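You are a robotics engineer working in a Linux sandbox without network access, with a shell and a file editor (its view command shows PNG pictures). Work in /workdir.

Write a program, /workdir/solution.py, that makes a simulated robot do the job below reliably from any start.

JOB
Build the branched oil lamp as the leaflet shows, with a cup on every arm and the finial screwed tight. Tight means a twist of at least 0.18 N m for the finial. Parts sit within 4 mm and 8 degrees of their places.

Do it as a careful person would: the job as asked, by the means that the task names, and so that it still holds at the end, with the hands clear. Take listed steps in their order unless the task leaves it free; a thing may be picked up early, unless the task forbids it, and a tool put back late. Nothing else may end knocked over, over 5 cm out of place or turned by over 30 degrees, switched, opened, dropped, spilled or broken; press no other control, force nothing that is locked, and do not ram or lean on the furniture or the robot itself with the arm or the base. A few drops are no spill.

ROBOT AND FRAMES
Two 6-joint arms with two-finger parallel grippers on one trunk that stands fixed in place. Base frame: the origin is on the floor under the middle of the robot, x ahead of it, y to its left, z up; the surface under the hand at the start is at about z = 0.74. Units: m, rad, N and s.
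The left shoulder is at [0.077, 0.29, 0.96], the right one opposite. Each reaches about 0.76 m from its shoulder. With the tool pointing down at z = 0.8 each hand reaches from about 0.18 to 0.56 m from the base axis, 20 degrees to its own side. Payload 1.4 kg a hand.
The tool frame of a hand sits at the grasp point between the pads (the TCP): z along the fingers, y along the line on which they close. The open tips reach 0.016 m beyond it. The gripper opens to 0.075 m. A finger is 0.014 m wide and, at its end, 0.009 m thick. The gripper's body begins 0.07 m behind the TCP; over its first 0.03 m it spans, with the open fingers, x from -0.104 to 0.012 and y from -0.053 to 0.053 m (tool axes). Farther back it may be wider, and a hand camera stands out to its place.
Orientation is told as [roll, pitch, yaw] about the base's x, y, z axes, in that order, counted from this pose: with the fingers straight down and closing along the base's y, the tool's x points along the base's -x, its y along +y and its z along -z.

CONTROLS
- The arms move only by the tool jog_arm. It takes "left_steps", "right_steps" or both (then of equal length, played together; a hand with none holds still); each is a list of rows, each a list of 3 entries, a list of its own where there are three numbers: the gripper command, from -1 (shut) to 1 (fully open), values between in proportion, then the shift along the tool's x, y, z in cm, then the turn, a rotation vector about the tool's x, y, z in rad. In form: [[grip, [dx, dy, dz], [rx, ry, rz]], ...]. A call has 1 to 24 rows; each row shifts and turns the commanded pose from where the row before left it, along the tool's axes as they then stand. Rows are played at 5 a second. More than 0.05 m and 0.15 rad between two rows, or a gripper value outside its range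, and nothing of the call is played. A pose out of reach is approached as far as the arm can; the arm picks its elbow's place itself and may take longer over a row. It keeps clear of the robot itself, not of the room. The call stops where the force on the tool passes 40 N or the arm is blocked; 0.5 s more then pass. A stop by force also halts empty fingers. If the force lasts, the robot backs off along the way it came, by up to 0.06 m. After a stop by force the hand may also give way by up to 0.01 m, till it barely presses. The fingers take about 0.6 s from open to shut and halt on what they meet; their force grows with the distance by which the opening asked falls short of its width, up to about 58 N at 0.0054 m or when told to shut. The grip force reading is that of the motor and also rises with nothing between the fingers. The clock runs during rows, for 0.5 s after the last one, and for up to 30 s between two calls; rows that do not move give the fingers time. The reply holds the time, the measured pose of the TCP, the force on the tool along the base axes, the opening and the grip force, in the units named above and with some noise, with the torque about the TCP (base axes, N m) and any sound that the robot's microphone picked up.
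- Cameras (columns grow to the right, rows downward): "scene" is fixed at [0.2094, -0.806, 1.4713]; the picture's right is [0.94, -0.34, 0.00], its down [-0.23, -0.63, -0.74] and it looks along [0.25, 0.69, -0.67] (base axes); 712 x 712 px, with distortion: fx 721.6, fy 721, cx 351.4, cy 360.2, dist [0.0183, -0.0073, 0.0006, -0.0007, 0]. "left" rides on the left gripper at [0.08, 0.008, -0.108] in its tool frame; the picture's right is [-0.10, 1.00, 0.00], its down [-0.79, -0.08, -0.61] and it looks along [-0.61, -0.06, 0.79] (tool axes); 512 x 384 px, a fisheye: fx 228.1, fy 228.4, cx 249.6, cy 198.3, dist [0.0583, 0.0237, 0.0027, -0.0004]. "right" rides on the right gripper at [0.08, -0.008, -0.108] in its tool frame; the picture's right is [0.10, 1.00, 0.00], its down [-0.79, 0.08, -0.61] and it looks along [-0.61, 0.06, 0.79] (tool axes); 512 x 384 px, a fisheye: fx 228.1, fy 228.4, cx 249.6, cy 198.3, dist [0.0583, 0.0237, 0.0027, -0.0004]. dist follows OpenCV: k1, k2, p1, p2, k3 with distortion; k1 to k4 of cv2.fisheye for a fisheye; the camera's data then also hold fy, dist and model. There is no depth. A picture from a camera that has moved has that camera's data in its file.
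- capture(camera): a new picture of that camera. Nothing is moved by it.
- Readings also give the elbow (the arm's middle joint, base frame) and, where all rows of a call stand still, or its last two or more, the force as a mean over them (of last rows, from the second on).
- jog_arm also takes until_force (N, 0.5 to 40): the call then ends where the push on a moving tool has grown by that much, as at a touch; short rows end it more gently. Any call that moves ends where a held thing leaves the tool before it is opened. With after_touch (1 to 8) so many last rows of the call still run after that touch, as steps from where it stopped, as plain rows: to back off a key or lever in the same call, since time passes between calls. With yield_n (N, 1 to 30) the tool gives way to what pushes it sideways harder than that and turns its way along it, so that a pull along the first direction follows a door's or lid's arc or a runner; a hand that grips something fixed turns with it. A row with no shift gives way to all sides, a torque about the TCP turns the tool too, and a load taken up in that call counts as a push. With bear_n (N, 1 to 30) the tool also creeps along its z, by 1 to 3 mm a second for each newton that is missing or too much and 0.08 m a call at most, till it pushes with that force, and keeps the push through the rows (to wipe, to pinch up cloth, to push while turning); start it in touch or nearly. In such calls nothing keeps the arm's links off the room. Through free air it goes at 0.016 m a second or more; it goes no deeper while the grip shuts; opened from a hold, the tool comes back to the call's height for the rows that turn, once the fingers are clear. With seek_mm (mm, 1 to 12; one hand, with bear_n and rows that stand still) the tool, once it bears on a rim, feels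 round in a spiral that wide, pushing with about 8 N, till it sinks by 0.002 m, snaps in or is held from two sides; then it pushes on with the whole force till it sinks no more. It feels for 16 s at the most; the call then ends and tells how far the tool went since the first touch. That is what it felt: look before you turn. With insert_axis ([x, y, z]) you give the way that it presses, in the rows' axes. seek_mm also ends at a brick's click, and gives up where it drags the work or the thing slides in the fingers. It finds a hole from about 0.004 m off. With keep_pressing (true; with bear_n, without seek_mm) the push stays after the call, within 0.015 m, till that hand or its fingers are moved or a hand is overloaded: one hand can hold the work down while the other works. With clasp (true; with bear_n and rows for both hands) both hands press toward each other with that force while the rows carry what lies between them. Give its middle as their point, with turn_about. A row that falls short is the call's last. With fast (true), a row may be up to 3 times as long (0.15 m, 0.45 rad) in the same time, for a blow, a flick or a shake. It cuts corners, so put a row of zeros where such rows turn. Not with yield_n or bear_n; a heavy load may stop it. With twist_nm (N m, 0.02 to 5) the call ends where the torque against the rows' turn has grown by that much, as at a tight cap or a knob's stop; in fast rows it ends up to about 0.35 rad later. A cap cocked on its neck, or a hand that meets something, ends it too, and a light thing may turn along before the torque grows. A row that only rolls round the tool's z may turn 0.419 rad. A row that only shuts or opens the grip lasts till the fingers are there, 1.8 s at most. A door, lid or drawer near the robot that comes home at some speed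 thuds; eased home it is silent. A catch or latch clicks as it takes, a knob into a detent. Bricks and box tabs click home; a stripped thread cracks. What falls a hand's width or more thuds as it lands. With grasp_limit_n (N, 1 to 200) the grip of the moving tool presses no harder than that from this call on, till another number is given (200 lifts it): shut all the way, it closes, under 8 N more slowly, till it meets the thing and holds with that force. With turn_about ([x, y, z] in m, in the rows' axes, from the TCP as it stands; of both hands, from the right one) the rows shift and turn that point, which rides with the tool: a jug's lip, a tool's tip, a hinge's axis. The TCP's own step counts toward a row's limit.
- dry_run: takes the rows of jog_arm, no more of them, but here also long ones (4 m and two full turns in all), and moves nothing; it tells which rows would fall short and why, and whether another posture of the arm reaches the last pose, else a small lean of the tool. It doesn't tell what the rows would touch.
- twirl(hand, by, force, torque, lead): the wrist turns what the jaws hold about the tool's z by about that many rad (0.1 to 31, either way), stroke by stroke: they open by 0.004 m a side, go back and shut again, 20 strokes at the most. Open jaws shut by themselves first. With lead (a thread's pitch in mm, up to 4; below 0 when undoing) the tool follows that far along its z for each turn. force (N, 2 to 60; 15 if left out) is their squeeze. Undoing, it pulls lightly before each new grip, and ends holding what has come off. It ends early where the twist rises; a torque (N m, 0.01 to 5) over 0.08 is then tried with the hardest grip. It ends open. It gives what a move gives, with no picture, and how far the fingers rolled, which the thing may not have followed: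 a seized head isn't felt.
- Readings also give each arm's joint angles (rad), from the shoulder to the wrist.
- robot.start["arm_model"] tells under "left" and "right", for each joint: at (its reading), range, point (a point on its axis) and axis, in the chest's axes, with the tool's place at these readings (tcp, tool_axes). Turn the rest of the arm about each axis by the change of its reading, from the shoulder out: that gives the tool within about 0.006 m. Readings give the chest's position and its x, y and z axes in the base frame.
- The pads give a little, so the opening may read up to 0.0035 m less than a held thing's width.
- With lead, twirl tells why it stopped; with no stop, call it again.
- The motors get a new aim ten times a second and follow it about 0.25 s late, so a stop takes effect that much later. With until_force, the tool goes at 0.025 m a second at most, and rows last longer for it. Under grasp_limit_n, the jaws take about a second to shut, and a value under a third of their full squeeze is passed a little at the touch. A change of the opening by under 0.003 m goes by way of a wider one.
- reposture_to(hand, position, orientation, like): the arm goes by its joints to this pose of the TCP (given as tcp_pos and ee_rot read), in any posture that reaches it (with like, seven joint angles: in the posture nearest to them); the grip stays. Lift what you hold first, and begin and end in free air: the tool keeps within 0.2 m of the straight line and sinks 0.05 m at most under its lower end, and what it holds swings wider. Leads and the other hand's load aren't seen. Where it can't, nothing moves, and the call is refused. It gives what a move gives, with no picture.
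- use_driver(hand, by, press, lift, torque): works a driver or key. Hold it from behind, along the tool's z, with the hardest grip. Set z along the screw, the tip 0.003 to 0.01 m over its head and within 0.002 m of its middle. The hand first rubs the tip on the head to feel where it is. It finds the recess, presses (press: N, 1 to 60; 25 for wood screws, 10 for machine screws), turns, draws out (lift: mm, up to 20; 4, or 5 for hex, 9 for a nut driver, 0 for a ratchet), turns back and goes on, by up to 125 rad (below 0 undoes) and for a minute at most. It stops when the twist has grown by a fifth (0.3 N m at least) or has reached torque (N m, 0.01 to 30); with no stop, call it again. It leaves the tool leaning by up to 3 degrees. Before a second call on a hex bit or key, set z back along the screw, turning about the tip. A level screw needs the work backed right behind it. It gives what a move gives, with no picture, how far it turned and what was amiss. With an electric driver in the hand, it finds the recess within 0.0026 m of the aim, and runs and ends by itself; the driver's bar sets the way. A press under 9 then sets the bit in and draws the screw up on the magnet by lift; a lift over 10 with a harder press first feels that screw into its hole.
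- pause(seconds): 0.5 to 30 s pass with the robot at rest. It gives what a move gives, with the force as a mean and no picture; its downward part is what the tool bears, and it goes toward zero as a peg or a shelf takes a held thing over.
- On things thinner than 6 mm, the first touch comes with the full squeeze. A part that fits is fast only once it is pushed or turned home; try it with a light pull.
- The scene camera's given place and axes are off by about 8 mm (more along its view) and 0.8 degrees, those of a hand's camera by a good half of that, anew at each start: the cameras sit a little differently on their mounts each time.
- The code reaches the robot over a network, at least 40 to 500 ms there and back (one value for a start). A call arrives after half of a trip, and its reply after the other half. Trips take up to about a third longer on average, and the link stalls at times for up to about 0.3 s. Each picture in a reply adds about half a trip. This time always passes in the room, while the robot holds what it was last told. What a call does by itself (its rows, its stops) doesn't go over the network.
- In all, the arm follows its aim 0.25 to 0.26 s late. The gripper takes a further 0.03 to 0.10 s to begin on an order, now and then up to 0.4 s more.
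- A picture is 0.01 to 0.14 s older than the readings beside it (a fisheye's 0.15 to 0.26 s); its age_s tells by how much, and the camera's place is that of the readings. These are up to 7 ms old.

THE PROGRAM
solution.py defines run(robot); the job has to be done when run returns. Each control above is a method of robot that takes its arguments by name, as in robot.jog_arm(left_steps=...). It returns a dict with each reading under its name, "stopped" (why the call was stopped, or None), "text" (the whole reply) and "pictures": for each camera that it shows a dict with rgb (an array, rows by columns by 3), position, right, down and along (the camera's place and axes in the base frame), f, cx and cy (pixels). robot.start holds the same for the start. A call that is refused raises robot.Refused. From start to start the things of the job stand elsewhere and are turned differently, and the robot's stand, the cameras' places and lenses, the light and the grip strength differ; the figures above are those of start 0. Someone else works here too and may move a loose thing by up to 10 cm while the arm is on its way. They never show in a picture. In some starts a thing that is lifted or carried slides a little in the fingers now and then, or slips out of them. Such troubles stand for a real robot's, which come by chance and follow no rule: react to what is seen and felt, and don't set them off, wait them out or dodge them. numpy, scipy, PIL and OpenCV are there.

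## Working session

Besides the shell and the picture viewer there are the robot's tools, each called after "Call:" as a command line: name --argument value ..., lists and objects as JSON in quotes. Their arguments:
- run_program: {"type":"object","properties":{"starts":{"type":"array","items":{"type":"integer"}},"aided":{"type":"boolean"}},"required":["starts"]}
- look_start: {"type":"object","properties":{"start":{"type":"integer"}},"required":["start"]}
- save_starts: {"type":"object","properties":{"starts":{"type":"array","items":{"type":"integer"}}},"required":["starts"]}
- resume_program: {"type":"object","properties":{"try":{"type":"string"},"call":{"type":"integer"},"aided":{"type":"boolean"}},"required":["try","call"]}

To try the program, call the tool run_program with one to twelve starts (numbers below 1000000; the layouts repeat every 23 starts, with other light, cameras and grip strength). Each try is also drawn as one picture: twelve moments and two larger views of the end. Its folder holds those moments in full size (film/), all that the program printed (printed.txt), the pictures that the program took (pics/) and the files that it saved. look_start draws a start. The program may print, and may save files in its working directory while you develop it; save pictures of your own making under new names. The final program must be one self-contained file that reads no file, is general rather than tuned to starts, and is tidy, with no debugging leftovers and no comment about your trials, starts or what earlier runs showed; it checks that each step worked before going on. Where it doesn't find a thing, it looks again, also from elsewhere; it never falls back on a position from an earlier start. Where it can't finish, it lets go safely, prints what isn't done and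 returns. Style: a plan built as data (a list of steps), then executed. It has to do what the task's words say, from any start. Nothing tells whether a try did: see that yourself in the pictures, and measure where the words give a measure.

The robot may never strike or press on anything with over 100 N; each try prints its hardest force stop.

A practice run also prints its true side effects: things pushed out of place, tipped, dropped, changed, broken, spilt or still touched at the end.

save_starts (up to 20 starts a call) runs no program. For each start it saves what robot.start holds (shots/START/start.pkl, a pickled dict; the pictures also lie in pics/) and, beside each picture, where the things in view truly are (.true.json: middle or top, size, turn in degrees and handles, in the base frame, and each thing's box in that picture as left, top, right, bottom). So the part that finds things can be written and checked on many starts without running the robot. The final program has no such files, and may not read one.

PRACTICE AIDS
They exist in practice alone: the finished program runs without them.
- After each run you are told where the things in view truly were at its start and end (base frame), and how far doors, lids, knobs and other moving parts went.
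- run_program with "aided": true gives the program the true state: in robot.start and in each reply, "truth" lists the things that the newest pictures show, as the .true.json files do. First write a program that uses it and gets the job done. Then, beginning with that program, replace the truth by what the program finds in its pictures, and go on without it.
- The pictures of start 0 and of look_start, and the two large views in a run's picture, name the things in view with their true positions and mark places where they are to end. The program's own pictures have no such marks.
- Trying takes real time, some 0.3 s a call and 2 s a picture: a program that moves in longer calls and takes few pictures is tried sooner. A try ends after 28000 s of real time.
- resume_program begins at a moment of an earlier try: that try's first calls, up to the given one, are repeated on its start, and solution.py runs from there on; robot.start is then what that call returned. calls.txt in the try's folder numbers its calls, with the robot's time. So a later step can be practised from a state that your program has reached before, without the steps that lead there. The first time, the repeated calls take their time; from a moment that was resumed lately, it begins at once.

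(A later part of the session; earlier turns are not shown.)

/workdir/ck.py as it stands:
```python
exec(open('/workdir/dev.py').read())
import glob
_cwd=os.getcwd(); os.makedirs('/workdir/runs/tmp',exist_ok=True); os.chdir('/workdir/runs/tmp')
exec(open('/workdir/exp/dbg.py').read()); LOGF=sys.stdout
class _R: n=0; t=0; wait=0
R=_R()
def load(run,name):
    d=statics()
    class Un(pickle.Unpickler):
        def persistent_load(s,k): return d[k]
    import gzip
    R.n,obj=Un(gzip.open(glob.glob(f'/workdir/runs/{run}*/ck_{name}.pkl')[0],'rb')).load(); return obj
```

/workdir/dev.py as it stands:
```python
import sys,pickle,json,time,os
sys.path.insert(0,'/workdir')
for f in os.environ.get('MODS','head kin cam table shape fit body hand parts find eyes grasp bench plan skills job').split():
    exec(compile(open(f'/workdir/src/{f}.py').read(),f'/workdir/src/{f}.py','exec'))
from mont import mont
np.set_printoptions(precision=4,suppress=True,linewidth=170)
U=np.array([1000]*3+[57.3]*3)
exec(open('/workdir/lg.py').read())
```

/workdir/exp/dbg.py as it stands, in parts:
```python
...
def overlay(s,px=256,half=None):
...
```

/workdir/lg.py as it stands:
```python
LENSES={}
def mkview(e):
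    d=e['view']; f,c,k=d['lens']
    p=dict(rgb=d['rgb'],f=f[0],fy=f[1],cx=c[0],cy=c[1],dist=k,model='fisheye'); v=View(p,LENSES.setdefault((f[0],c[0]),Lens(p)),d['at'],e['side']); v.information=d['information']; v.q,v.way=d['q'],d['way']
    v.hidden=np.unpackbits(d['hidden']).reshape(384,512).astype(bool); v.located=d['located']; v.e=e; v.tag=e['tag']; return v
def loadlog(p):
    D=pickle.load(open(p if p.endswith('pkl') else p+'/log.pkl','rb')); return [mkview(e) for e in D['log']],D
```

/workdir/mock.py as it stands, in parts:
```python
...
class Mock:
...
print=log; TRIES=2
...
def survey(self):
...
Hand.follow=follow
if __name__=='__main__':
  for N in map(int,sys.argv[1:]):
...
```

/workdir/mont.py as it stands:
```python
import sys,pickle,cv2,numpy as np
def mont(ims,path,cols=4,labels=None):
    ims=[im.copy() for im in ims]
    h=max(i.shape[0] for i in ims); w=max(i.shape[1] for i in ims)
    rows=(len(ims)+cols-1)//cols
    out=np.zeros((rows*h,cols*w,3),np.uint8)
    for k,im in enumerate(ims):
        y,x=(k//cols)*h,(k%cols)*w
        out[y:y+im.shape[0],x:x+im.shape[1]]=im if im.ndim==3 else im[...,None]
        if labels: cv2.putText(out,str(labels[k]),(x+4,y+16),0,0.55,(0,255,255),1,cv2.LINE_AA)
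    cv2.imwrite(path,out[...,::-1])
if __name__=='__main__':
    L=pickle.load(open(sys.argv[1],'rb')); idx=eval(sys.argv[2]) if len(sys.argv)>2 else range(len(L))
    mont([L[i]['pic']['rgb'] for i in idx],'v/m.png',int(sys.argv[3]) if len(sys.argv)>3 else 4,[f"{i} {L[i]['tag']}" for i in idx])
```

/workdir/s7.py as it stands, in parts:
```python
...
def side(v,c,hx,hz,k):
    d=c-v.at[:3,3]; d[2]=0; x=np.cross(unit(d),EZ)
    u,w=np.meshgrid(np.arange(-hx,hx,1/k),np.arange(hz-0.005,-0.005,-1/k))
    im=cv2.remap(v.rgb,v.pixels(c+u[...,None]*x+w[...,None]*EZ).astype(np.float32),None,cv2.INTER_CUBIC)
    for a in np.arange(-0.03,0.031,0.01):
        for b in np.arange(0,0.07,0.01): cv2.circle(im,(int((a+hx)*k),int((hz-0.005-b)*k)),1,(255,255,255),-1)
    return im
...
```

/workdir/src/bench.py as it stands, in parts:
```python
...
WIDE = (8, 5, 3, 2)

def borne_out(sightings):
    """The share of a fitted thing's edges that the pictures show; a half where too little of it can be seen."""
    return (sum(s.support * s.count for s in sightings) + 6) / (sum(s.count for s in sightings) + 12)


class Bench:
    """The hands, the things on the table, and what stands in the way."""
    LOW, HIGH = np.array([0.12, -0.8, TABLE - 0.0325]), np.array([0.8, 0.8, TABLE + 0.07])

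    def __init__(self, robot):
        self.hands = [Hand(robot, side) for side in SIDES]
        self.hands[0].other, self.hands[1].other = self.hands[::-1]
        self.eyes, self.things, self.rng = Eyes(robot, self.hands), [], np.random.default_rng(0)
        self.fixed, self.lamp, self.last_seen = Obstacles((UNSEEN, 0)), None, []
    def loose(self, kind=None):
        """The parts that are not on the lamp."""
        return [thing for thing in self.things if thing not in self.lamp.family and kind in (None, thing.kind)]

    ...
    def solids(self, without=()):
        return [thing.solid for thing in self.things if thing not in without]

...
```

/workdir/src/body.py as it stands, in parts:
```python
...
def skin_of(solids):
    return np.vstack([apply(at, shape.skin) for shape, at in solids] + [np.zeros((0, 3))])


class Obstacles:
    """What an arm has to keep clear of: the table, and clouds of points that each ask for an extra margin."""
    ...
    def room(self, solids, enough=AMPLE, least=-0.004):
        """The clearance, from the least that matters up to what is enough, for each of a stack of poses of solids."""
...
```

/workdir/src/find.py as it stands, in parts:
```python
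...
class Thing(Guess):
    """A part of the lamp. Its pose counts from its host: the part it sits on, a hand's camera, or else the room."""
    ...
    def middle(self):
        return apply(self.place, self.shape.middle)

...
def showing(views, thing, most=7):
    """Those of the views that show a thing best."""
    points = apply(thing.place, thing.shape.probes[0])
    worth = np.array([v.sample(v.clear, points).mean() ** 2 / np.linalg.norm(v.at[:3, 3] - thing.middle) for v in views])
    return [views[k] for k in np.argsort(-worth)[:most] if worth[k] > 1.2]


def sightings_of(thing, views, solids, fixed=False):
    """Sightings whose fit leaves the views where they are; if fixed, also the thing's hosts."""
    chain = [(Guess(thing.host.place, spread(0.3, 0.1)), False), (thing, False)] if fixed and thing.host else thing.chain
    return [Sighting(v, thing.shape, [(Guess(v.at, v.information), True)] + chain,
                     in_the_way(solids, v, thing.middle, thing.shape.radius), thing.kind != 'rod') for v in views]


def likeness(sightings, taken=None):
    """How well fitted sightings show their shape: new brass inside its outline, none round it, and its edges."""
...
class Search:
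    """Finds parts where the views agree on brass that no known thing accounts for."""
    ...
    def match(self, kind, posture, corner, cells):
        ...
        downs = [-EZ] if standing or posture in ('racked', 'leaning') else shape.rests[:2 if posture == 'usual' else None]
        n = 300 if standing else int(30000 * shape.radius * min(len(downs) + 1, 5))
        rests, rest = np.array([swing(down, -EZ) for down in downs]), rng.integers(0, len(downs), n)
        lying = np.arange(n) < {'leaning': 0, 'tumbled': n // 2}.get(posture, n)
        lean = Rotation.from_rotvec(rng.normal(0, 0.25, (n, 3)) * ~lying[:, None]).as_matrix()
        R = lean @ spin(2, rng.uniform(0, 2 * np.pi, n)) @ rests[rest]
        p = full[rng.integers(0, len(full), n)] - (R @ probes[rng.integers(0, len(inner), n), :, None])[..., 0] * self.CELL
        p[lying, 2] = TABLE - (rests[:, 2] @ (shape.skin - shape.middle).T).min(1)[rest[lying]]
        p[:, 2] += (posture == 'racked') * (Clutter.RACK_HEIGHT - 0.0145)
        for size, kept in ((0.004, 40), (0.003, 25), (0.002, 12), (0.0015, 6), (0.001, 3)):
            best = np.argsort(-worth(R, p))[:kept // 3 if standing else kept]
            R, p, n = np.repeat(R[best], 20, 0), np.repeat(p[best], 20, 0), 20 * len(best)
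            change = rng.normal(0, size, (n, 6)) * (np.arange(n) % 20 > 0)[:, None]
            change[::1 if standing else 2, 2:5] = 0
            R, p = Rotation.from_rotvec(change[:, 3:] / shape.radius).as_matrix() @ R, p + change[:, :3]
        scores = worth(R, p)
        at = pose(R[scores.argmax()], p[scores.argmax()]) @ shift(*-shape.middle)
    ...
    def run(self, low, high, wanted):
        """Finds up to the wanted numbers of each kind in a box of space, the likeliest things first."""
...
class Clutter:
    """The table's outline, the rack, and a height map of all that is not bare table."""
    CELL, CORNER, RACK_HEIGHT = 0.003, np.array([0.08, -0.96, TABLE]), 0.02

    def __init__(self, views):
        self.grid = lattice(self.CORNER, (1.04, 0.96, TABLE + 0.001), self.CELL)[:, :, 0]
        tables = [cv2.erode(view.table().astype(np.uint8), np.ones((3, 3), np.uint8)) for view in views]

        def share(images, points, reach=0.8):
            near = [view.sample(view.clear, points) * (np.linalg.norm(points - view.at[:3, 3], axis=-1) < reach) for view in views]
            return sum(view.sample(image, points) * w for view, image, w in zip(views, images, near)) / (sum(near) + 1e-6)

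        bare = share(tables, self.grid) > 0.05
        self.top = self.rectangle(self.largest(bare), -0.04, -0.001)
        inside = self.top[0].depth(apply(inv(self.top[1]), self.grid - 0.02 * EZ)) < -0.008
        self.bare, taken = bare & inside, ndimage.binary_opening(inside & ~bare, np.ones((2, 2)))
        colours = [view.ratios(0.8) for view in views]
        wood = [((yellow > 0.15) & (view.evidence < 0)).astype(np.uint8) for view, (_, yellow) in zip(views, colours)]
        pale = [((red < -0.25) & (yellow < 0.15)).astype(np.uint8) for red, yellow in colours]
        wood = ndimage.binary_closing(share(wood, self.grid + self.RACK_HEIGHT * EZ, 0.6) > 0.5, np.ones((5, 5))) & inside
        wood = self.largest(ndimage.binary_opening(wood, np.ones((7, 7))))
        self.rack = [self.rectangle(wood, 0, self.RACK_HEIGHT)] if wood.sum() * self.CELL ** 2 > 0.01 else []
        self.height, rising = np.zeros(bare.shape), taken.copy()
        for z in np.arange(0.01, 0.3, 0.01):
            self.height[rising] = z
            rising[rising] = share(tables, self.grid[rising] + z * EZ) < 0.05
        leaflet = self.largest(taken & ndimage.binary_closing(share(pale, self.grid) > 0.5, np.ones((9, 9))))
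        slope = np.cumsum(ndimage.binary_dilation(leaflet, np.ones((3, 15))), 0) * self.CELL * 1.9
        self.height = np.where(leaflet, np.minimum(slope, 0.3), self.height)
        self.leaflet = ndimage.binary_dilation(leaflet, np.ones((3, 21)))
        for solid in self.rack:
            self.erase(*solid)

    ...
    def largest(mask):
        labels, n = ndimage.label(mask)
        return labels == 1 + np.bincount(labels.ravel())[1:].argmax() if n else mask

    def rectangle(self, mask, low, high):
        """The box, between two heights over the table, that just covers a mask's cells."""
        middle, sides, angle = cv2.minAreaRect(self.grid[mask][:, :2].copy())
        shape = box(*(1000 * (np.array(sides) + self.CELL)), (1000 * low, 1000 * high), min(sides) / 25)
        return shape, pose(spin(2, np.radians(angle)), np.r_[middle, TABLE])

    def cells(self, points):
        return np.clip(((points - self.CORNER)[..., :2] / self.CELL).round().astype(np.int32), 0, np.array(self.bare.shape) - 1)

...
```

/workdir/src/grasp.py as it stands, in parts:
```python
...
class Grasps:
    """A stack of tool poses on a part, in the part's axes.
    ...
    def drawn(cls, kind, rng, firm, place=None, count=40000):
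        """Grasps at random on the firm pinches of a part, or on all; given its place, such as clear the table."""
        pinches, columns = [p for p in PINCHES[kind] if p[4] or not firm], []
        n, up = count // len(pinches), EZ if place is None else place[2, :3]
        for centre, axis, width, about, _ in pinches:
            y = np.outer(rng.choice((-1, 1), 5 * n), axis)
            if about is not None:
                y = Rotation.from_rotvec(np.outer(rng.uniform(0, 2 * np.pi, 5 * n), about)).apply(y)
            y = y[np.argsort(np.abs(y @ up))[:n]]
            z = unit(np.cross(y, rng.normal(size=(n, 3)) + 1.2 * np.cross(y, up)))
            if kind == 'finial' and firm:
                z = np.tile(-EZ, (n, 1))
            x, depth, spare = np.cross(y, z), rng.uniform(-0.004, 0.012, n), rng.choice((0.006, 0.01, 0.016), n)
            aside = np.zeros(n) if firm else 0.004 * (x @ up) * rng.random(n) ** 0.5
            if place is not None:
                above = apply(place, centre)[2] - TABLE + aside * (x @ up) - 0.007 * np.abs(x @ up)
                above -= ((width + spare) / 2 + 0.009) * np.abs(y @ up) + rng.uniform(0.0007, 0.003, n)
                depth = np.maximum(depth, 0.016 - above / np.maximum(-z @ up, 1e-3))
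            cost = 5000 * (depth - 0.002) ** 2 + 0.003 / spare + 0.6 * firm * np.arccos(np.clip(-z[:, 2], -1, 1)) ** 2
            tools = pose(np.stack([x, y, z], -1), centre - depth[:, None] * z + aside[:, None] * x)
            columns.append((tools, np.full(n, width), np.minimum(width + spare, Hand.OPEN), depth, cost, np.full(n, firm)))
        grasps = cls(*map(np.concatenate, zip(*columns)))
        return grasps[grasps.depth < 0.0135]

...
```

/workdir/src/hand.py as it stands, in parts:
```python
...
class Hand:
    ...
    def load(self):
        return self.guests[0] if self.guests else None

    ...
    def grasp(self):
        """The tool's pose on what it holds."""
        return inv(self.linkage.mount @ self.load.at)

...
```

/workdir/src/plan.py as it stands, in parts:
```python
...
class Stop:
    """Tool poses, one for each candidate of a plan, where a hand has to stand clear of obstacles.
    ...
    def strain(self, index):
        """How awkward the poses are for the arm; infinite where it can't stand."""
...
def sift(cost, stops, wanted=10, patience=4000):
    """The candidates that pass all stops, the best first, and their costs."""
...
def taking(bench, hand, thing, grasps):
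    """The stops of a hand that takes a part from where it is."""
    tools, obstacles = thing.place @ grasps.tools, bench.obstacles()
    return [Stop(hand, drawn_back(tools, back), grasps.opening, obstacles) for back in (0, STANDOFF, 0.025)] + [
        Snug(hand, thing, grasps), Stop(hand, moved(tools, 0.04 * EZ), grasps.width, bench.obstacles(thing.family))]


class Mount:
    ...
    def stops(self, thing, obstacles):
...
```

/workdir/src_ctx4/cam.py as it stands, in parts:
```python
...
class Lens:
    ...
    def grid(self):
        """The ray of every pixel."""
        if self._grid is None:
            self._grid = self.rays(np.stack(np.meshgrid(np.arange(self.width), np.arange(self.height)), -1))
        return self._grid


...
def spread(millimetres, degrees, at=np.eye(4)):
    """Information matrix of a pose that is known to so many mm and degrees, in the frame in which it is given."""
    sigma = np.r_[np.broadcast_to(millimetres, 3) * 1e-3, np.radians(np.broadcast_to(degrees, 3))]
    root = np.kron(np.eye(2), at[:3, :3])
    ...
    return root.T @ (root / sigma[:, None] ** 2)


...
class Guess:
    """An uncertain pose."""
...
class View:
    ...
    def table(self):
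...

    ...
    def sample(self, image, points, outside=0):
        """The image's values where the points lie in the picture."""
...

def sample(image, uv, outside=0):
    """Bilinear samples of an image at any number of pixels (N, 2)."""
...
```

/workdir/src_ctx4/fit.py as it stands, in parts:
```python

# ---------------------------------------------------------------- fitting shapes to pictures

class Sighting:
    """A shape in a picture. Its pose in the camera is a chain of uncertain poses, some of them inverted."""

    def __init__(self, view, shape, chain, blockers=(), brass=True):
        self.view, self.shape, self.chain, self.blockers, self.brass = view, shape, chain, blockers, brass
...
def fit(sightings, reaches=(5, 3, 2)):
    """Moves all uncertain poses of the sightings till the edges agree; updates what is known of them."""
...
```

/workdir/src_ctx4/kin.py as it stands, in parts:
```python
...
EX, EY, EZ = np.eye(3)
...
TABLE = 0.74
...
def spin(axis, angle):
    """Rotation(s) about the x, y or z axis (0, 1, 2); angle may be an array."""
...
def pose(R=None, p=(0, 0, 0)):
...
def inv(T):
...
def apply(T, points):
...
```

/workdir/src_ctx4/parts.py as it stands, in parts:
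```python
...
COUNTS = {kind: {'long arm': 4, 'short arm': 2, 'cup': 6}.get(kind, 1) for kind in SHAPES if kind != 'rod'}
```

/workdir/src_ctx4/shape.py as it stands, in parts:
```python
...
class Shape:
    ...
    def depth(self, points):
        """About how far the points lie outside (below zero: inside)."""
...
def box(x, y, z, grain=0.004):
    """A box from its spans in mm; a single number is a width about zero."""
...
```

```bash
cd /workdir; sed -n '/mount short arm 2$/,/mount cup 5/p' runs/mock/24.txt | head -20;  sed -n '/mount the bowl$/,/mount the finial/p' runs/mock/24.txt | head -12; echo; sed -n '/place the foot/,/mount long arm 2/p' runs/mock/25.txt | grep -v "off\|end \|seated" | head -50; echo;  sed -n '/mount cup 6$/,/mount the bowl/p' runs/mock/27.txt | head -8
```

```text
321 mount short arm 2
321    plan_direct left short arm[0.61 0.3 ] cpu 0.0 0
321    plan_direct right short arm[0.61 0.3 ] cpu 0.0 0
321    best_pass short arm[0.61 0.3 ] cpu 2.5 
321    plan_stagings left short arm[0.61 0.3 ] cpu 0.4 0
321    plan_stagings right short arm[0.61 0.3 ] cpu 0.1 0
321 mount short arm 2: no short arm can be taken
321    plan_direct left short arm[0.61 0.3 ] cpu 0.0 0
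321    plan_direct right short arm[0.61 0.3 ] cpu 0.0 0
321    best_pass short arm[0.61 0.3 ] cpu 0.4 
321    plan_stagings left short arm[0.61 0.3 ] cpu 0.3 0
321    plan_stagings right short arm[0.61 0.3 ] cpu 0.1 0
321 mount short arm 2: no short arm can be taken
323 mount cup 5
355 mount the bowl
355    plan_direct left bowl[ 0.58 -0.53] cpu 0.2 0
355    plan_direct right bowl[ 0.58 -0.53] cpu 0.3 0
355    plan_stagings left bowl[ 0.58 -0.53] cpu 0.1 0
355    plan_stagings right bowl[ 0.58 -0.53] cpu 0.1 0
355 mount the bowl: no bowl can be taken
355    plan_direct left bowl[ 0.58 -0.53] cpu 0.2 0
355    plan_direct right bowl[ 0.58 -0.53] cpu 0.3 0
355    plan_stagings left bowl[ 0.58 -0.53] cpu 0.1 0
355    plan_stagings right bowl[ 0.58 -0.53] cpu 0.1 0
355 mount the bowl: no bowl can be taken
357 mount the finial

9 place the foot
9 mount the dish
9    plan_direct left dish[ 0.55 -0.34] cpu 0.3 0
9    plan_direct right dish[ 0.55 -0.34] cpu 1.2 59
16    pick right dish[ 0.55 -0.34] cpu 0.3 
16    plan_direct right dish[ 0.55 -0.34] cpu 0.3 43
29    seat right pivot -0.72 drop 0.000 cpu 0.3 
29 mount the short baluster
29    plan_direct left short baluster[ 0.31 -0.25] cpu 0.8 78
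29    plan_direct right short baluster[ 0.31 -0.25] cpu 1.2 127
39    pick left short baluster[ 0.31 -0.25] cpu 0.4 
39    plan_direct left short baluster[ 0.31 -0.25] cpu 0.2 41
52    seat left pivot -0.41 drop 0.000 cpu 0.3 
52 mount the cross hub
52    plan_direct left cross hub[ 0.31 -0.42] cpu 0.3 0
52    plan_direct right cross hub[ 0.31 -0.42] cpu 1.1 198
59    pick right cross hub[ 0.31 -0.42] cpu 0.1 
59    plan_direct right cross hub[ 0.31 -0.42] cpu 0.4 76
71    seat right pivot -0.80 drop 0.000 cpu 0.3 
71 mount long arm 1
71    plan_direct left long arm[0.28 0.07] cpu 0.0 0
71    plan_direct right long arm[0.28 0.07] cpu 0.0 0
71    best_pass long arm[0.28 0.07] cpu 1.6 True
78    pick left long arm[0.29 0.07] cpu 0.9 
78    plan_direct left long arm[0.29 0.07] cpu 0.0 0
78    best_pass long arm[0.29 0.07] cpu 0.9 
78    plan_stagings left long arm[0.29 0.07] cpu 0.1 50
78 mount long arm 1: the left hand finds no way
78    plan_direct left long arm[0.29 0.07] cpu 0.0 0
78    best_pass long arm[0.29 0.07] cpu 1.2 True
78 mount long arm 1: the left hand finds no way
80 mount long arm 2

541 mount cup 6
541    plan_direct left cup[0.67 0.06] cpu 0.3 0
541    plan_direct right cup[0.67 0.06] cpu 0.4 0
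541    plan_stagings left cup[0.67 0.06] cpu 0.1 0
541    plan_stagings right cup[0.67 0.06] cpu 0.1 0
541 mount cup 6: no cup can be taken
541    plan_direct left cup[0.67 0.06] cpu 0.3 0
541    plan_direct right cup[0.67 0.06] cpu 0.4 0
```

```bash
cd /workdir; export OMP_NUM_THREADS=1; cat > why.py <<'E'
exec(open('/workdir/mock.py').read().split("if __name__")[0])
LOGF=sys.stdout; M=Mock()
def fresh(n):
    global N,BENCH,STAT,M
    N=n; M=Mock(); STAT={}; BENCH=Bench(M); BENCH.survey(); return BENCH
def nearest(b,xy): return min(b.things,key=lambda t:np.linalg.norm(t.middle[:2]-xy))
def why(b,hand,thing,firm=False):
    g=Grasps.drawn(thing.kind,b.rng,firm,thing.place); stops=taking(b,hand,thing,g); idx=np.arange(len(g)); out=[len(idx)]
    for s in stops: idx=idx[np.isfinite(s.strain(idx)+0*idx)]; out.append(len(idx))
    idx=idx[:1500]; out.append('|')
    if len(idx):
      for name,o in (('table',Obstacles()),('fixed',b.fixed),('self',Obstacles((skin_of([thing.solid]),0))),('others',Obstacles((skin_of(b.solids([thing])),0)))):
        r=np.min([Stop(hand,s.tools,s.width,o).room(idx) for s in stops[:3]],0); out.append('%s %d(%.1f)'%(name,(r>Stop.LEAST).sum(),r.max()*1e3))
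      for s in stops:
        if len(idx): idx=idx[s.room(idx)>Stop.LEAST]
        out.append(len(idx))
    builtins.print(N,hand.side,thing.kind,thing.middle.round(3),*out)
def plot(b,extra=(),S=700):
    im=np.full((int(0.7*S),int(1.4*S),3),255,np.uint8); px=lambda p:np.c_[(0.7-p[:,1])*S,(0.85-p[:,0])*S].round().astype(np.int32)
    P=b.clutter.points; P=P[P[:,2].argsort()]
    for (u,v),z in zip(px(P),P[:,2]): g=int(np.clip(220-(z-TABLE)*1000,0,255)); cv2.circle(im,(int(u),int(v)),1,(g,g,g),-1)
    for t in b.things:
        c={'foot':(0,150,150),'cup':(0,0,255),'long arm':(255,0,0),'short arm':(255,0,255)}.get(t.kind,(200,140,0))
        for u,v in px(skin_of([t.solid])): cv2.circle(im,(int(u),int(v)),0,c,-1)
    for p in extra:
        for u,v in px(p): cv2.circle(im,(int(u),int(v)),0,(0,200,0),-1)
    cv2.putText(im,str(N),(3,14),0,0.5,(0,0,0),1); return im
E
cat > t16.py <<'E'
exec(open('/workdir/why.py').read())
ims=[]
for n,xy,h in ((24,(0.61,0.3),0),(24,(0.58,-0.53),1),(26,(0.66,-0.02),1),(27,(0.67,0.06),0),(29,(0.66,0.11),0)):
    b=fresh(n); why(b,b.hands[h],nearest(b,xy)); ims.append(plot(b))
mont(ims[1:],'v/m.png',2)
E
python3 t16.py
```

```text
24 left short arm [0.609 0.305 0.748] 10748 1405 1300 1300 1300 1245 | table 1214(6.1) fixed 1093(6.1) self 4(2.7) others 1106(6.1) 1 1 1 0 0
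24 right bowl [ 0.575 -0.534  0.758] 30029 34 0 0 0 0 |
26 right long arm [ 0.66  -0.018  0.749] 20192 36 36 36 36 32 | table 28(3.9) fixed 28(3.9) self 16(3.7) others 9(3.7) 7 7 7 7 7
27 left cup [0.666 0.064 0.754] 30000 0 0 0 0 0 |
29 left cup [0.661 0.107 0.754] 30001 20 20 20 20 15 | table 7(8.0) fixed 0(-3.2) self 7(3.0) others 7(7.0) 0 0 0 0 0
```

View /workdir/v/m.png

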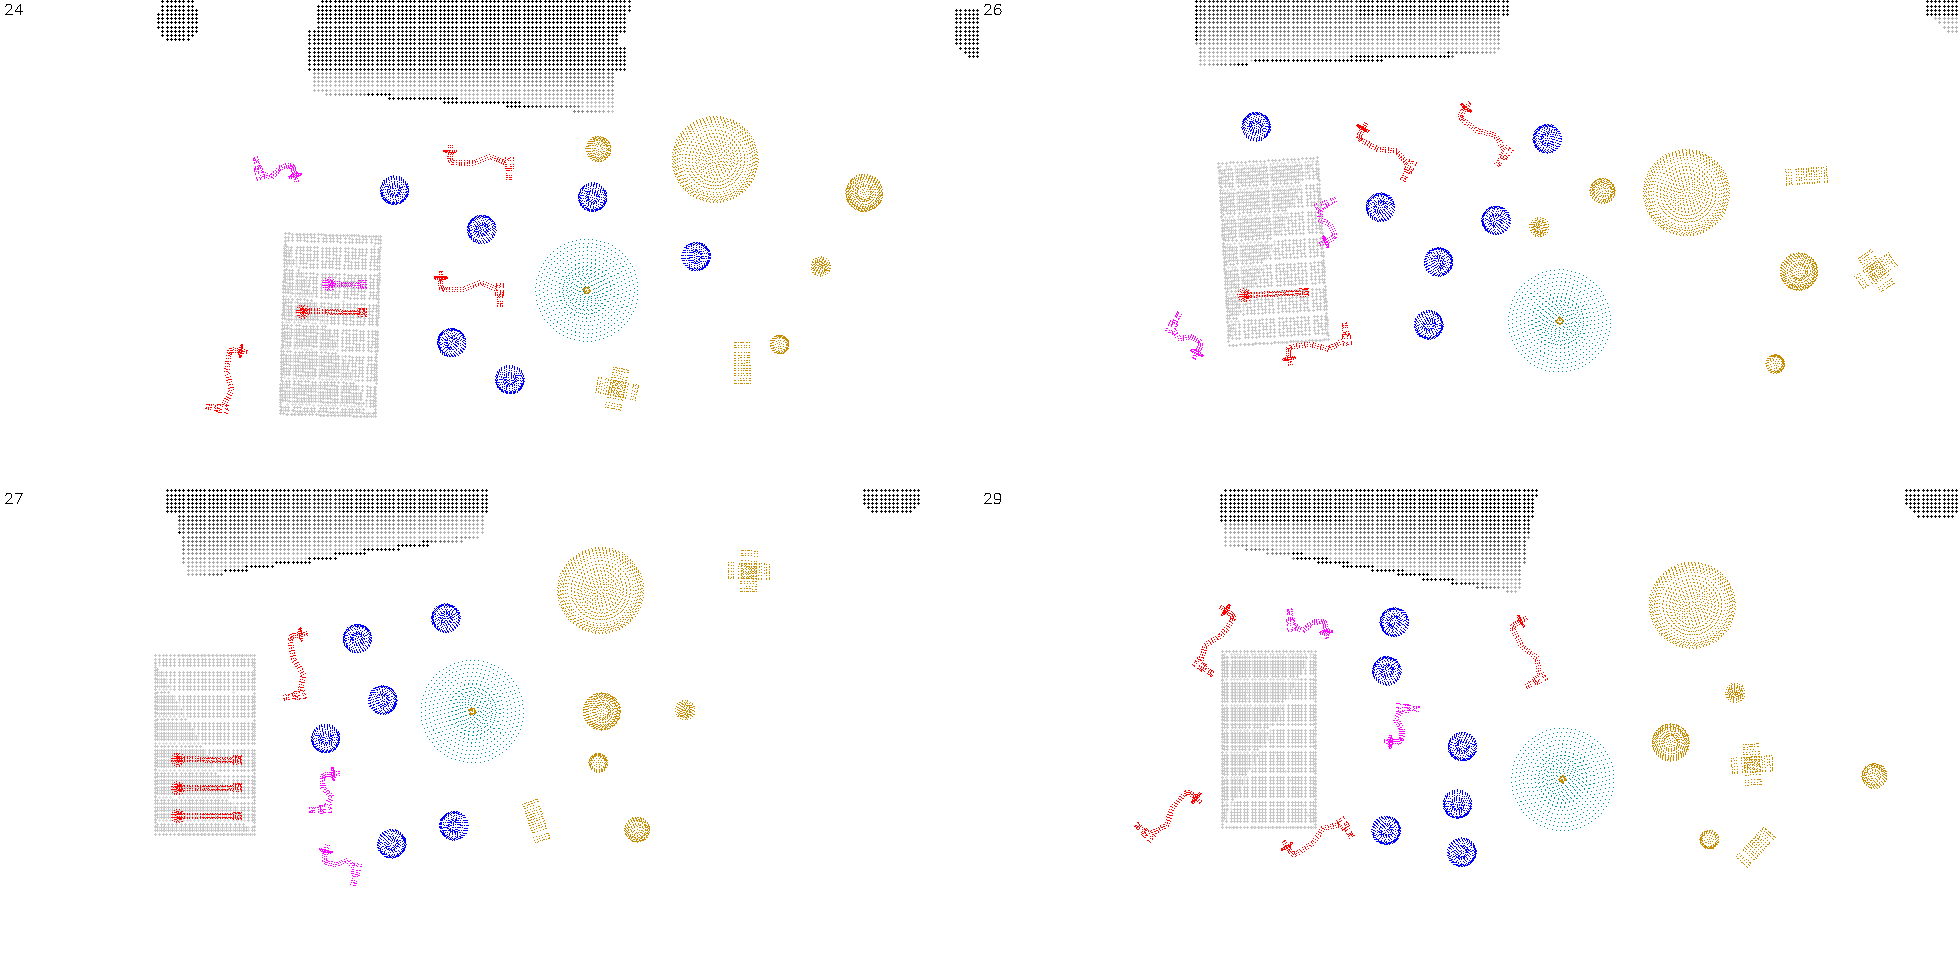

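```bash
cd /workdir; export OMP_NUM_THREADS=1; python3 - <<'E'
s=open('src/grasp.py').read()
s=s.replace("y = y[np.argsort(np.abs(y @ up))[:n]]","y = y[np.argsort(np.abs(y @ up) + 0.05 * rng.random(5 * n))[:n]]")
s=s.replace("aside = np.zeros(n) if firm else 0.004 * (x @ up) * rng.random(n) ** 0.5","aside = np.clip(rng.normal(0.003 * (x @ up), 0.002), -0.004, 0.004) * (not firm)")
s=s.replace("cost = 5000 * (depth - 0.002) ** 2 + 0.003 / spare + 0.6 * firm * np.arccos(np.clip(-z[:, 2], -1, 1)) ** 2",
"cost = 5000 * (depth - 0.002) ** 2 + 20000 * aside ** 2 + 0.003 / spare\n            cost += 0.6 * firm * np.arccos(np.clip(-z[:, 2], -1, 1)) ** 2")
open('src/grasp.py','w').write(s)
E
cat > t16.py <<'E'
exec(open('/workdir/why.py').read())
for n in map(int,sys.argv[1:]):
    b=fresh(n); out=[]
    for t in b.loose():
        best=[]
        for h in b.hands:
            g=Grasps.drawn(t.kind,b.rng,False,t.place); keep=b.things; b.things=[t]
            stops=taking(b,h,t,g); b.things=keep
            i,c=sift(g.cost,stops,10); best.append((len(i),min(s.room(i[:1])[0] for s in stops)*1e3 if len(i) else 0,h.side[0]))
        k=max(best)
        if k[0]<10 or k[1]<3: out.append('%s%s %s n=%d r=%.1f'%(t.kind,t.middle[:2].round(2),k[2],k[0],k[1]))
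    builtins.print(n,out,flush=True)
E
(python3 t16.py $(seq 23 34) > v/a.txt 2>&1 &  python3 t16.py $(seq 35 45) > v/b.txt 2>&1; wait); cat v/a.txt v/b.txt
```

```text
23 []
24 []
25 []
26 ['short arm[0.53 0.2 ] r n=0 r=0.0']
27 []
28 ['cross hub[ 0.53 -0.43] r n=50 r=2.9', 'long arm[0.65 0.19] l n=5 r=2.3']
29 ['cross hub[ 0.46 -0.4 ] r n=50 r=3.0', 'short arm[0.51 0.1 ] l n=91 r=2.9', 'short arm[0.66 0.23] l n=6 r=3.0']
30 ['short arm[0.65 0.14] r n=0 r=0.0']
31 ['short arm[0.56 0.27] l n=44 r=2.5']
32 ['short arm[0.29 0.19] l n=66 r=2.9', 'long arm[0.64 0.03] l n=7 r=3.1']
33 ['cross hub[ 0.23 -0.07] l n=35 r=2.4']
34 ['long arm[0.42 0.43] l n=1 r=2.2']
35 ['long arm[0.56 0.25] l n=5 r=2.6']
36 ['bowl[ 0.76 -0.27] r n=8 r=2.7', 'short arm[0.51 0.47] r n=0 r=0.0']
37 ['dish[ 0.63 -0.34] r n=43 r=2.8', 'short arm[0.42 0.18] l n=56 r=2.9']
38 ['short arm[0.61 0.41] l n=8 r=2.9', 'dish[ 0.67 -0.24] r n=34 r=2.8', 'short arm[0.37 0.49] l n=43 r=3.0']
39 ['short arm[0.62 0.01] r n=0 r=0.0', 'short arm[0.4  0.33] l n=16 r=2.5', 'long arm[0.65 0.28] r n=0 r=0.0']
40 ['short arm[0.56 0.34] r n=0 r=0.0']
41 ['short arm[0.66 0.09] l n=3 r=2.1', 'long arm[0.64 0.47] r n=0 r=0.0']
42 []
43 ['short arm[0.47 0.56] l n=5 r=2.4']
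44 ['short arm[0.65 0.19] l n=10 r=2.5']
45 ['short baluster[ 0.49 -0.12] r n=0 r=0.0', 'cup[0.36 0.02] r n=0 r=0.0', 'cup[0.56 0.02] r n=0 r=0.0', 'cup[ 0.53 -0.05] r n=0 r=0.0', 'cup[ 0.55 -0.15] r n=0 r=0.0', 'cup[0.32 0.08] r n=0 r=0.0', 'long arm[0.47 0.09] r n=0 r=0.0', 'cross hub[ 0.23 -0.16] r n=0 r=0.0', 'dish[ 0.55 -0.29] r n=0 r=0.0', 'long arm[0.49 0.2 ] r n=0 r=0.0', 'long arm[0.21 0.19] r n=0 r=0.0', 'cup[0.21 0.04] r n=0 r=0.0', 'short arm[0.5  0.11] r n=0 r=0.0']
```

```bash
cd /workdir; export OMP_NUM_THREADS=1; cat > t17.py <<'E'
exec(open('/workdir/why.py').read())
ims=[]
for n,xy,h in ((26,(0.53,0.2),0),(30,(0.65,0.14),0),(36,(0.51,0.47),0),(39,(0.62,0.01),0),(39,(0.65,0.28),0),(40,(0.56,0.34),0),(41,(0.64,0.47),0),(45,(0.55,-0.15),1)):
    b=fresh(n); why(b,b.hands[h],nearest(b,xy)); 
    if n!=26 and xy[1]!=0.01: ims.append(plot(b,S=500))
mont(ims,'v/m.png',2)
E
python3 t17.py
```

```text
26 left short arm [0.532 0.201 0.747] 9438 2349 2104 2104 2104 2101 | table 1488(4.8) fixed 0(1.9) self 311(4.5) others 1483(4.8) 0 0 0 0 0
30 left short arm [0.648 0.142 0.747] 8540 83 83 83 83 76 | table 67(4.5) fixed 25(4.5) self 0(2.0) others 67(4.5) 0 0 0 0 0
36 left short arm [0.509 0.472 0.747] 10105 3197 2917 2917 2917 2912 | table 1483(7.4) fixed 36(3.7) self 139(3.6) others 1290(7.4) 0 0 0 0 0
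39 left short arm [0.624 0.01  0.748] 11651 139 139 139 139 121 | table 100(5.5) fixed 94(5.5) self 9(2.7) others 99(5.5) 3 3 3 3 3
39 left long arm [0.653 0.276 0.747] 10164 193 193 193 193 182 | table 167(4.5) fixed 0(1.5) self 112(4.4) others 162(4.5) 0 0 0 0 0
40 left short arm [0.56  0.338 0.752] 20782 3455 3333 3333 3333 3321 | table 1474(8.0) fixed 0(1.9) self 1446(8.0) others 1474(8.0) 0 0 0 0 0
41 left long arm [0.641 0.471 0.748] 11313 359 359 359 359 338 | table 311(7.5) fixed 1(2.3) self 171(5.4) others 234(7.3) 0 0 0 0 0
45 right cup [ 0.552 -0.15   0.754] 30000 7337 6203 6203 6203 6123 | table 1474(8.0) fixed 0(-31.1) self 1474(7.8) others 1333(8.0) 0 0 0 0 0
```

View /workdir/v/m.png

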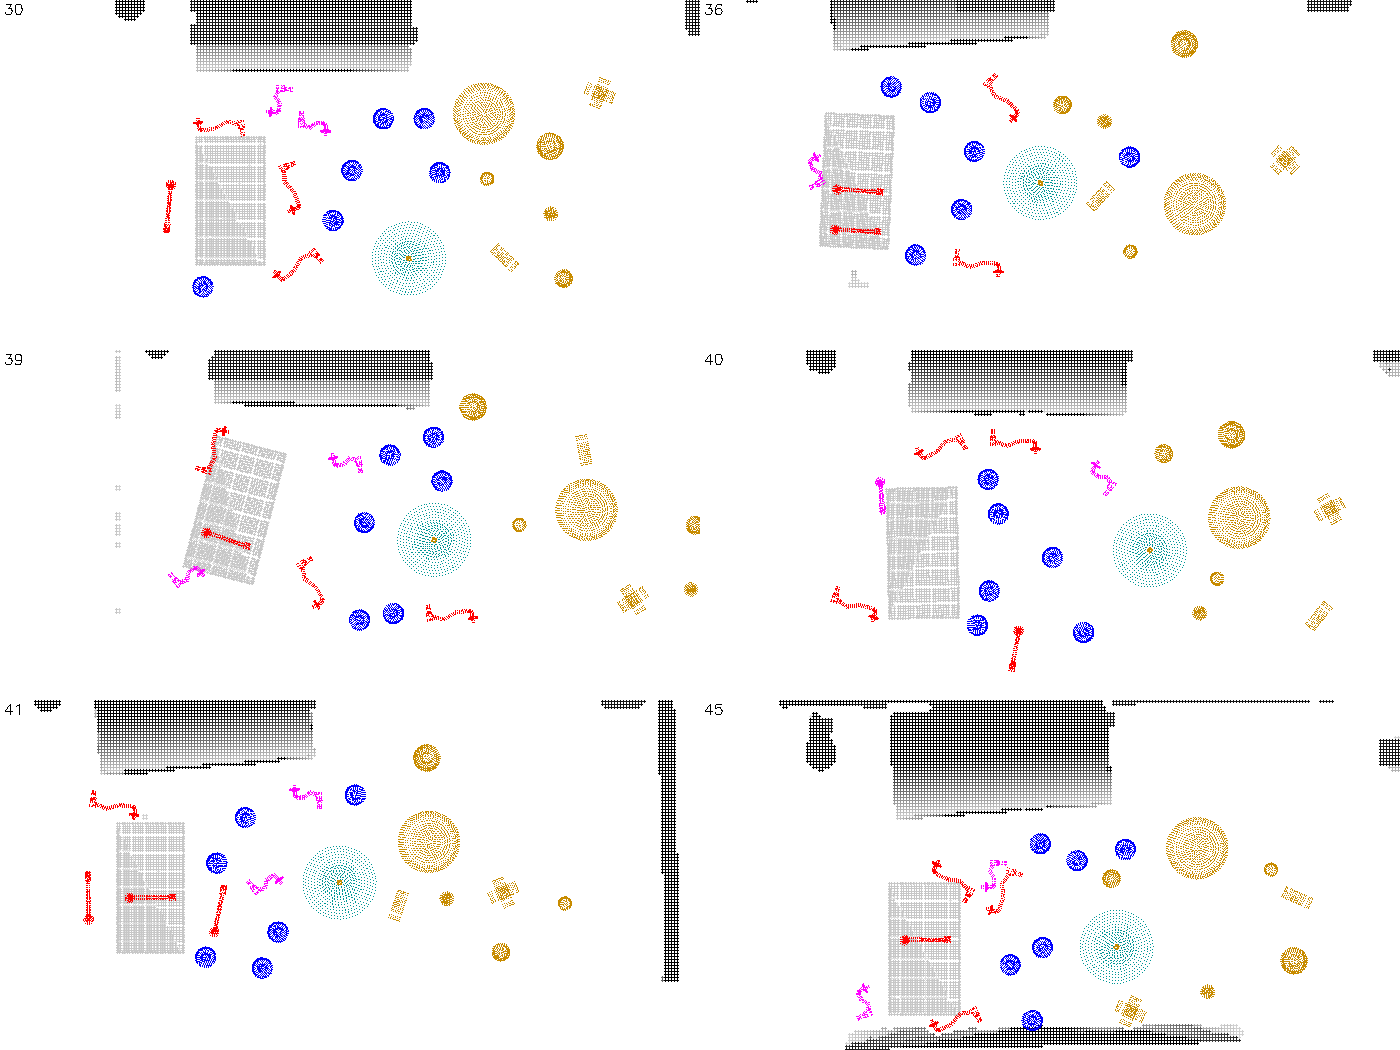

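```bash
cd /workdir; export OMP_NUM_THREADS=1; cat > t18.py <<'E'
exec(open('/workdir/dev.py').read())
ims=[]
for n in (45,41,39,42):
    V,D=loadlog(f'ds/{n}.pkl'); C=Clutter(V)
    tables=[cv2.erode(v.table().astype(np.uint8),np.ones((3,3),np.uint8)) for v in V]
    near=[v.sample(v.clear,C.grid)*(np.linalg.norm(C.grid-v.at[:3,3],axis=-1)<0.8) for v in V]
    sh=sum(v.sample(t,C.grid)*w for v,t,w in zip(V,tables,near))/(sum(near)+1e-6)
    inside=C.top[0].depth(apply(inv(C.top[1]),C.grid-0.02*EZ))<0
    im=np.dstack([np.sqrt(sh)*255,np.clip(sum(near)*20,0,255),inside*120]).astype(np.uint8)[::-1,::-1]; ims.append(im)
    print(n,np.ptp(C.top[0].skin,axis=0),C.top[1][:3,3],np.degrees(np.arctan2(C.top[1][1,0],C.top[1][0,0])))
mont(ims,'v/m.png',2)
for n in range(23,46):
    B=pickle.load(open(f'ds/{n}_bench.pkl','rb')); print(n,np.sort(np.ptp(B['top'][0]['skin'],axis=0))[1:].round(3),B['top'][1][:2,3].round(3),end='; ')
for n in (24,26,29,33,41):
    V,D=loadlog(f'ds/{n}.pkl'); B=pickle.load(open(f'ds/{n}_bench.pkl','rb')); sk,at=B['rack'][0]; d=np.ptp(sk['skin'],axis=0)
    if d[0]>d[1]: at=at@pose(spin(2,np.pi/2))
    res=[]
    for w in (120,124,128,132):
      for l in (244,248,252,256):
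        for h in (20,22):
          g=Guess(at,spread((8,8,0.2),(0.1,0.1,4))); sh=box(w,l,(0,h),0.01)
          S=[Sighting(v,sh,[(Guess(v.at,v.information),True),(g,False)],brass=False) for v in V if np.linalg.norm(v.at[:3,3]-at[:3,3])<0.45]
          fit(S,(8,5,3,2)); res.append((round(float(borne_out(S)),2),w,l,h))
    print('\n',n,d,sorted(res)[::-1][:5])
E
python3 t18.py
```

```text
45 [0.7363 1.3945 0.039 ] [ 0.5215 -0.1586  0.74  ] 1.1052606105804443
41 [0.7374 1.3323 0.039 ] [0.6359 0.0063 0.74  ] 1.1899641752243042
39 [0.726 1.32  0.039] [ 0.6125 -0.1815  0.74  ] 0.0
42 [0.7622 1.3211 0.039 ] [ 0.6111 -0.1287  0.74  ] 0.42026048898696905
23 [0.702 1.305] [ 0.63  -0.036]; 24 [0.699 1.309] [ 0.58  -0.131]; 25 [0.695 1.308] [ 0.535 -0.091]; 26 [0.706 1.317] [ 0.63  -0.106]; 27 [0.705 1.309] [0.637 0.005]; 28 [0.706 1.312] [ 0.632 -0.035]; 29 [0.701 1.312] [ 0.63  -0.087]; 30 [0.702 1.317] [ 0.594 -0.132]; 31 [0.7   1.317] [ 0.525 -0.088]; 32 [0.696 1.335] [ 0.582 -0.237]; 33 [0.705 1.341] [ 0.545 -0.003]; 34 [0.703 1.311] [ 0.628 -0.041]; 35 [0.756 1.327] [ 0.56  -0.097]; 36 [0.738 1.298] [0.637 0.019]; 37 [0.732 1.313] [ 0.641 -0.081]; 38 [0.768 1.311] [ 0.608 -0.041]; 39 [0.726 1.32 ] [ 0.612 -0.182]; 40 [0.758 1.33 ] [ 0.618 -0.128]; 41 [0.737 1.332] [0.636 0.006]; 42 [0.762 1.321] [ 0.611 -0.129]; 43 [0.741 1.325] [0.636 0.051]; 44 [0.744 1.319] [0.644 0.05 ]; 45 [0.736 1.395] [ 0.522 -0.159]; 
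 24 [0.1358 0.2573 0.02  ] [(0.72, 124, 252, 22), (0.72, 124, 252, 20), (0.7, 124, 248, 22), (0.64, 124, 248, 20), (0.64, 124, 244, 22)]

 26 [0.2602 0.1417 0.02  ] [(0.83, 124, 252, 22), (0.83, 124, 252, 20), (0.78, 120, 252, 22), (0.73, 124, 256, 20), (0.71, 128, 252, 20)]

 29 [0.252 0.132 0.02 ] [(0.68, 120, 248, 22), (0.67, 124, 252, 20), (0.66, 124, 248, 22), (0.63, 128, 252, 20), (0.63, 120, 252, 22)]

 33 [0.1371 0.2571 0.02  ] [(0.85, 124, 248, 22), (0.84, 124, 252, 22), (0.84, 124, 252, 20), (0.76, 124, 244, 22), (0.74, 124, 248, 20)]

 41 [0.132 0.258 0.02 ] [(0.59, 124, 248, 20), (0.58, 124, 252, 20), (0.58, 124, 248, 22), (0.55, 124, 252, 22), (0.55, 120, 248, 22)]
```

View /workdir/v/m.png

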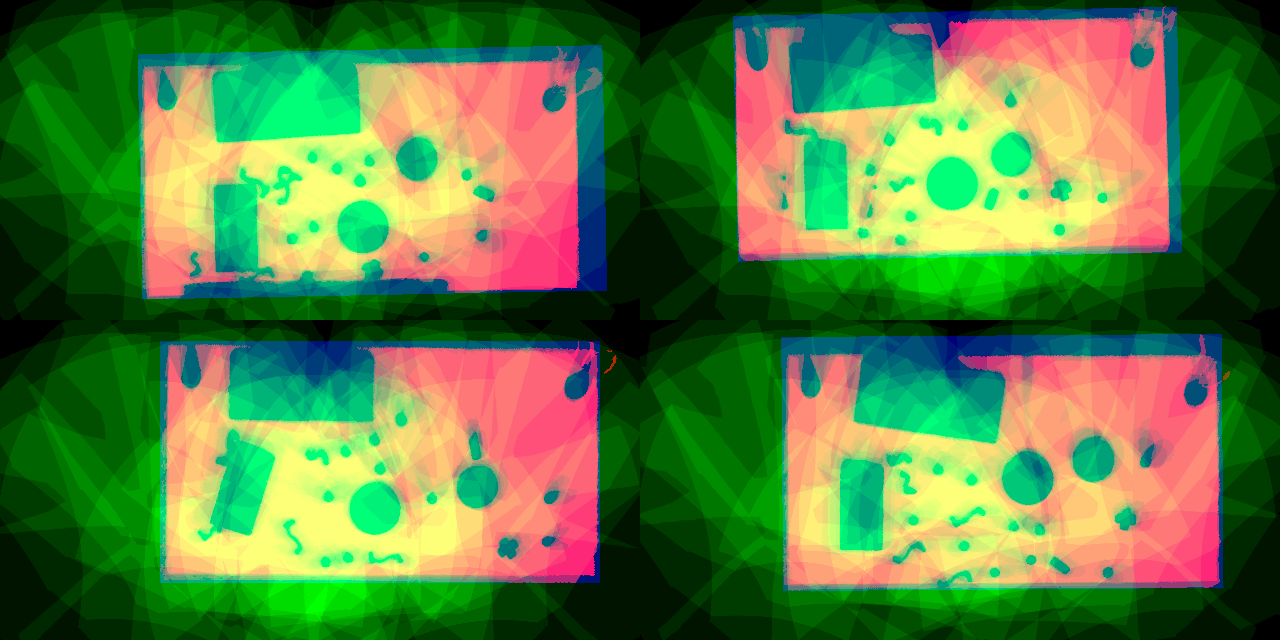

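```bash
cd /workdir; export OMP_NUM_THREADS=1; python3 - <<'E'
s=open('src/find.py').read()
s=s.replace("""        bare = share(tables, self.grid) > 0.05
        self.top = self.rectangle(self.largest(bare), -0.04, -0.001)
""","""        bare = share(tables, self.grid)
        self.top, bare = self.rectangle(self.largest(ndimage.binary_opening(bare > 0.5, np.ones((11, 11)))), -0.04, -0.001), bare > 0.05
""")
s=s.replace("ndimage.binary_opening(inside & ~bare, np.ones((2, 2)))","ndimage.binary_opening(inside & ~bare & (self.grid[..., 0] > 0.24), np.ones((2, 2)))")
s=s.replace("""        self.rack = [self.rectangle(wood, 0, self.RACK_HEIGHT)] if wood.sum() * self.CELL ** 2 > 0.01 else []
""","""        self.rack = [self.fit_rack(wood, views)] if wood.sum() * self.CELL ** 2 > 0.01 else []
""")
s=s.replace("RACK_HEIGHT = 0.003, np.array([0.08, -0.96, TABLE]), 0.02","RACK_HEIGHT = 0.003, np.array([0.08, -0.96, TABLE]), 0.022")
s=s.replace("""    def cells(self, points):""","""    def fit_rack(self, mask, views):
        \"\"\"The rack as its edges show it; failing that, as its colour does.\"\"\"
        rough, at = self.rectangle(mask, 0, self.RACK_HEIGHT)
        size = np.ptp(rough.skin, axis=0)
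        rack = Guess(at @ pose(spin(2, np.pi / 2 * (size[0] > size[1]))), spread((8, 8, 0.2), (0.1, 0.1, 4)))
        shape = box(124, 250, (0, 1000 * self.RACK_HEIGHT), 0.005)
        sightings = [Sighting(view, shape, [(Guess(view.at, view.information), True), (rack, False)], brass=False)
                     for view in views if np.linalg.norm(view.at[:3, 3] - at[:3, 3]) < 0.5]
        fit(sightings, (12,) + WIDE)
        return (shape, rack.at) if borne_out(sightings) > 0.4 else (rough, at)

    def cells(self, points):""")
s=s.replace("(posture == 'racked') * (Clutter.RACK_HEIGHT - 0.0145)","(posture == 'racked') * (Clutter.RACK_HEIGHT - 0.0157)")
open('src/find.py','w').write(s)
b=open('src/bench.py').read()
i=b.index("WIDE = "); j=b.index("class Bench")
blk=b[i:j]; b=b[:i]+"\n\n"+b[j:]; open('src/bench.py','w').write(b)
f=open('src/fit.py').read(); f=f.replace("# ---------------------------------------------------------------- fitting shapes to pictures\n\n","# ---------------------------------------------------------------- fitting shapes to pictures\n\nWIDE = (8, 5, 3, 2)                 # how far (pixels) edges are sought, round by round, from a poor first guess\n\n\n")
f=f.rstrip('\n')+"\n\n\n"+blk[blk.index("def borne_out"):].rstrip('\n')+"\n"; open('src/fit.py','w').write(f)
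E
cat > t18.py <<'E'
exec(open('/workdir/dev.py').read())
_b=borne_out
def borne_out(S): r=_b(S); print('%.2f'%r,end=' '); return r
for n in sys.argv[1:]:
    V,D=loadlog(f'ds/{n}.pkl'); C=Clutter(V)
    print(n,np.sort(np.ptp(C.top[0].skin,axis=0))[1:].round(3),end='; ')
    if n=='42':
        S=Search(V,[],C); F=S.run(Bench.LOW,Bench.HIGH,COUNTS); print('\n',len(F),[(o.kind,round(float(o.likeness),2),o.middle.round(3)) for _,o in S.log if o.kind in('foot','dish')])
E
(python3 t18.py $(seq 23 38) > v/a.txt 2>&1 &  python3 t18.py $(seq 39 45) > v/b.txt 2>&1; wait); cat v/a.txt v/b.txt
```

```text
0.71 23 [0.684 1.293]; 24 [0.633 0.684]; 25 [0.687 0.955]; 0.77 26 [0.691 1.3  ]; 0.71 27 [0.687 1.295]; 28 [0.684 0.987]; 0.67 29 [0.684 1.29 ]; 0.75 30 [0.684 1.29 ]; 0.66 31 [0.69  1.296]; 32 [0.686 0.966]; 0.85 33 [0.687 1.294]; 0.72 34 [0.687 1.293]; 0.66 35 [0.683 1.294]; 0.62 36 [0.684 1.291]; 37 [0.643 0.684]; 0.08 38 [0.683 1.082]; 0.70 39 [0.688 1.294]; 40 [0.681 0.952]; 0.56 41 [0.688 1.295]; 0.53 42 [0.682 1.294]; 
 19 [('foot', 0.24, array([ 0.56 , -0.208,  0.752])), ('dish', 0.18, array([ 0.547, -0.212,  0.751])), ('dish', 0.16, array([ 0.548, -0.212,  0.751])), ('dish', 0.19, array([ 0.546, -0.212,  0.751])), ('dish', 0.75, array([ 0.611, -0.401,  0.751])), ('foot', 0.16, array([ 0.605, -0.404,  0.752]))]
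43 [0.683 1.008]; 0.69 44 [0.684 1.293]; 0.59 45 [0.682 1.299]; 
```

```bash
cd /workdir; export OMP_NUM_THREADS=1; python3 - <<'E'
s=open('src/find.py').read()
s=s.replace("""        self.top, bare = self.rectangle(self.largest(ndimage.binary_opening(bare > 0.5, np.ones((11, 11)))), -0.04, -0.001), bare > 0.05
""","""        broad, bare = ndimage.binary_opening(bare > 0.5, np.ones((11, 11))), bare > 0.05
        self.top = self.rectangle(ndimage.binary_dilation(broad & self.largest(bare), np.ones((5, 5))), -0.04, -0.001)
""")
open('src/find.py','w').write(s)
E
cat > t19.py <<'E'
exec(open('/workdir/ck.py').read())
V,D=loadlog('ds/42.pkl'); C=Clutter(V); print(np.ptp(C.top[0].skin,axis=0))
at=[a for k,a,*_ in pickle.load(open('ds/42_found.pkl','rb')) if k=='foot'][0]; print(at[:3,3],[t['centre'] for t in D['truth'] if 'foot' in t['name']])
ims=[]
for p in (at[:3,3],(0.56,-0.208,TABLE)):
    t=Thing('foot',pose(p=p)); S=sightings_of(t,showing(V,t),[]); fit(S,(12,8,5,3,2)); print(t.at[:3,3],likeness(S),[(round(s.support,2),s.count) for s in S])
    ims+=[overlay(s,256,0.1) for s in S[:5]]
for s in S[:5]:
    s.view.rgb=np.repeat(((s.view.evidence+1)*127).astype(np.uint8)[...,None],3,2); ims.append(overlay(s,256,0.1))
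mont(ims,'v/m.png',5)
E
python3 t19.py
```

```text
Traceback (most recent call last):
  File "/workdir/t19.py", line 2, in <module>
    V,D=loadlog('ds/42.pkl'); C=Clutter(V); print(np.ptp(C.top[0].skin,axis=0))
        ~~~~~~~^^^^^^^^^^^^^
  File "<string>", line 7, in loadlog
FileNotFoundError: [Errno 2] No such file or directory: 'ds/42.pkl'
```

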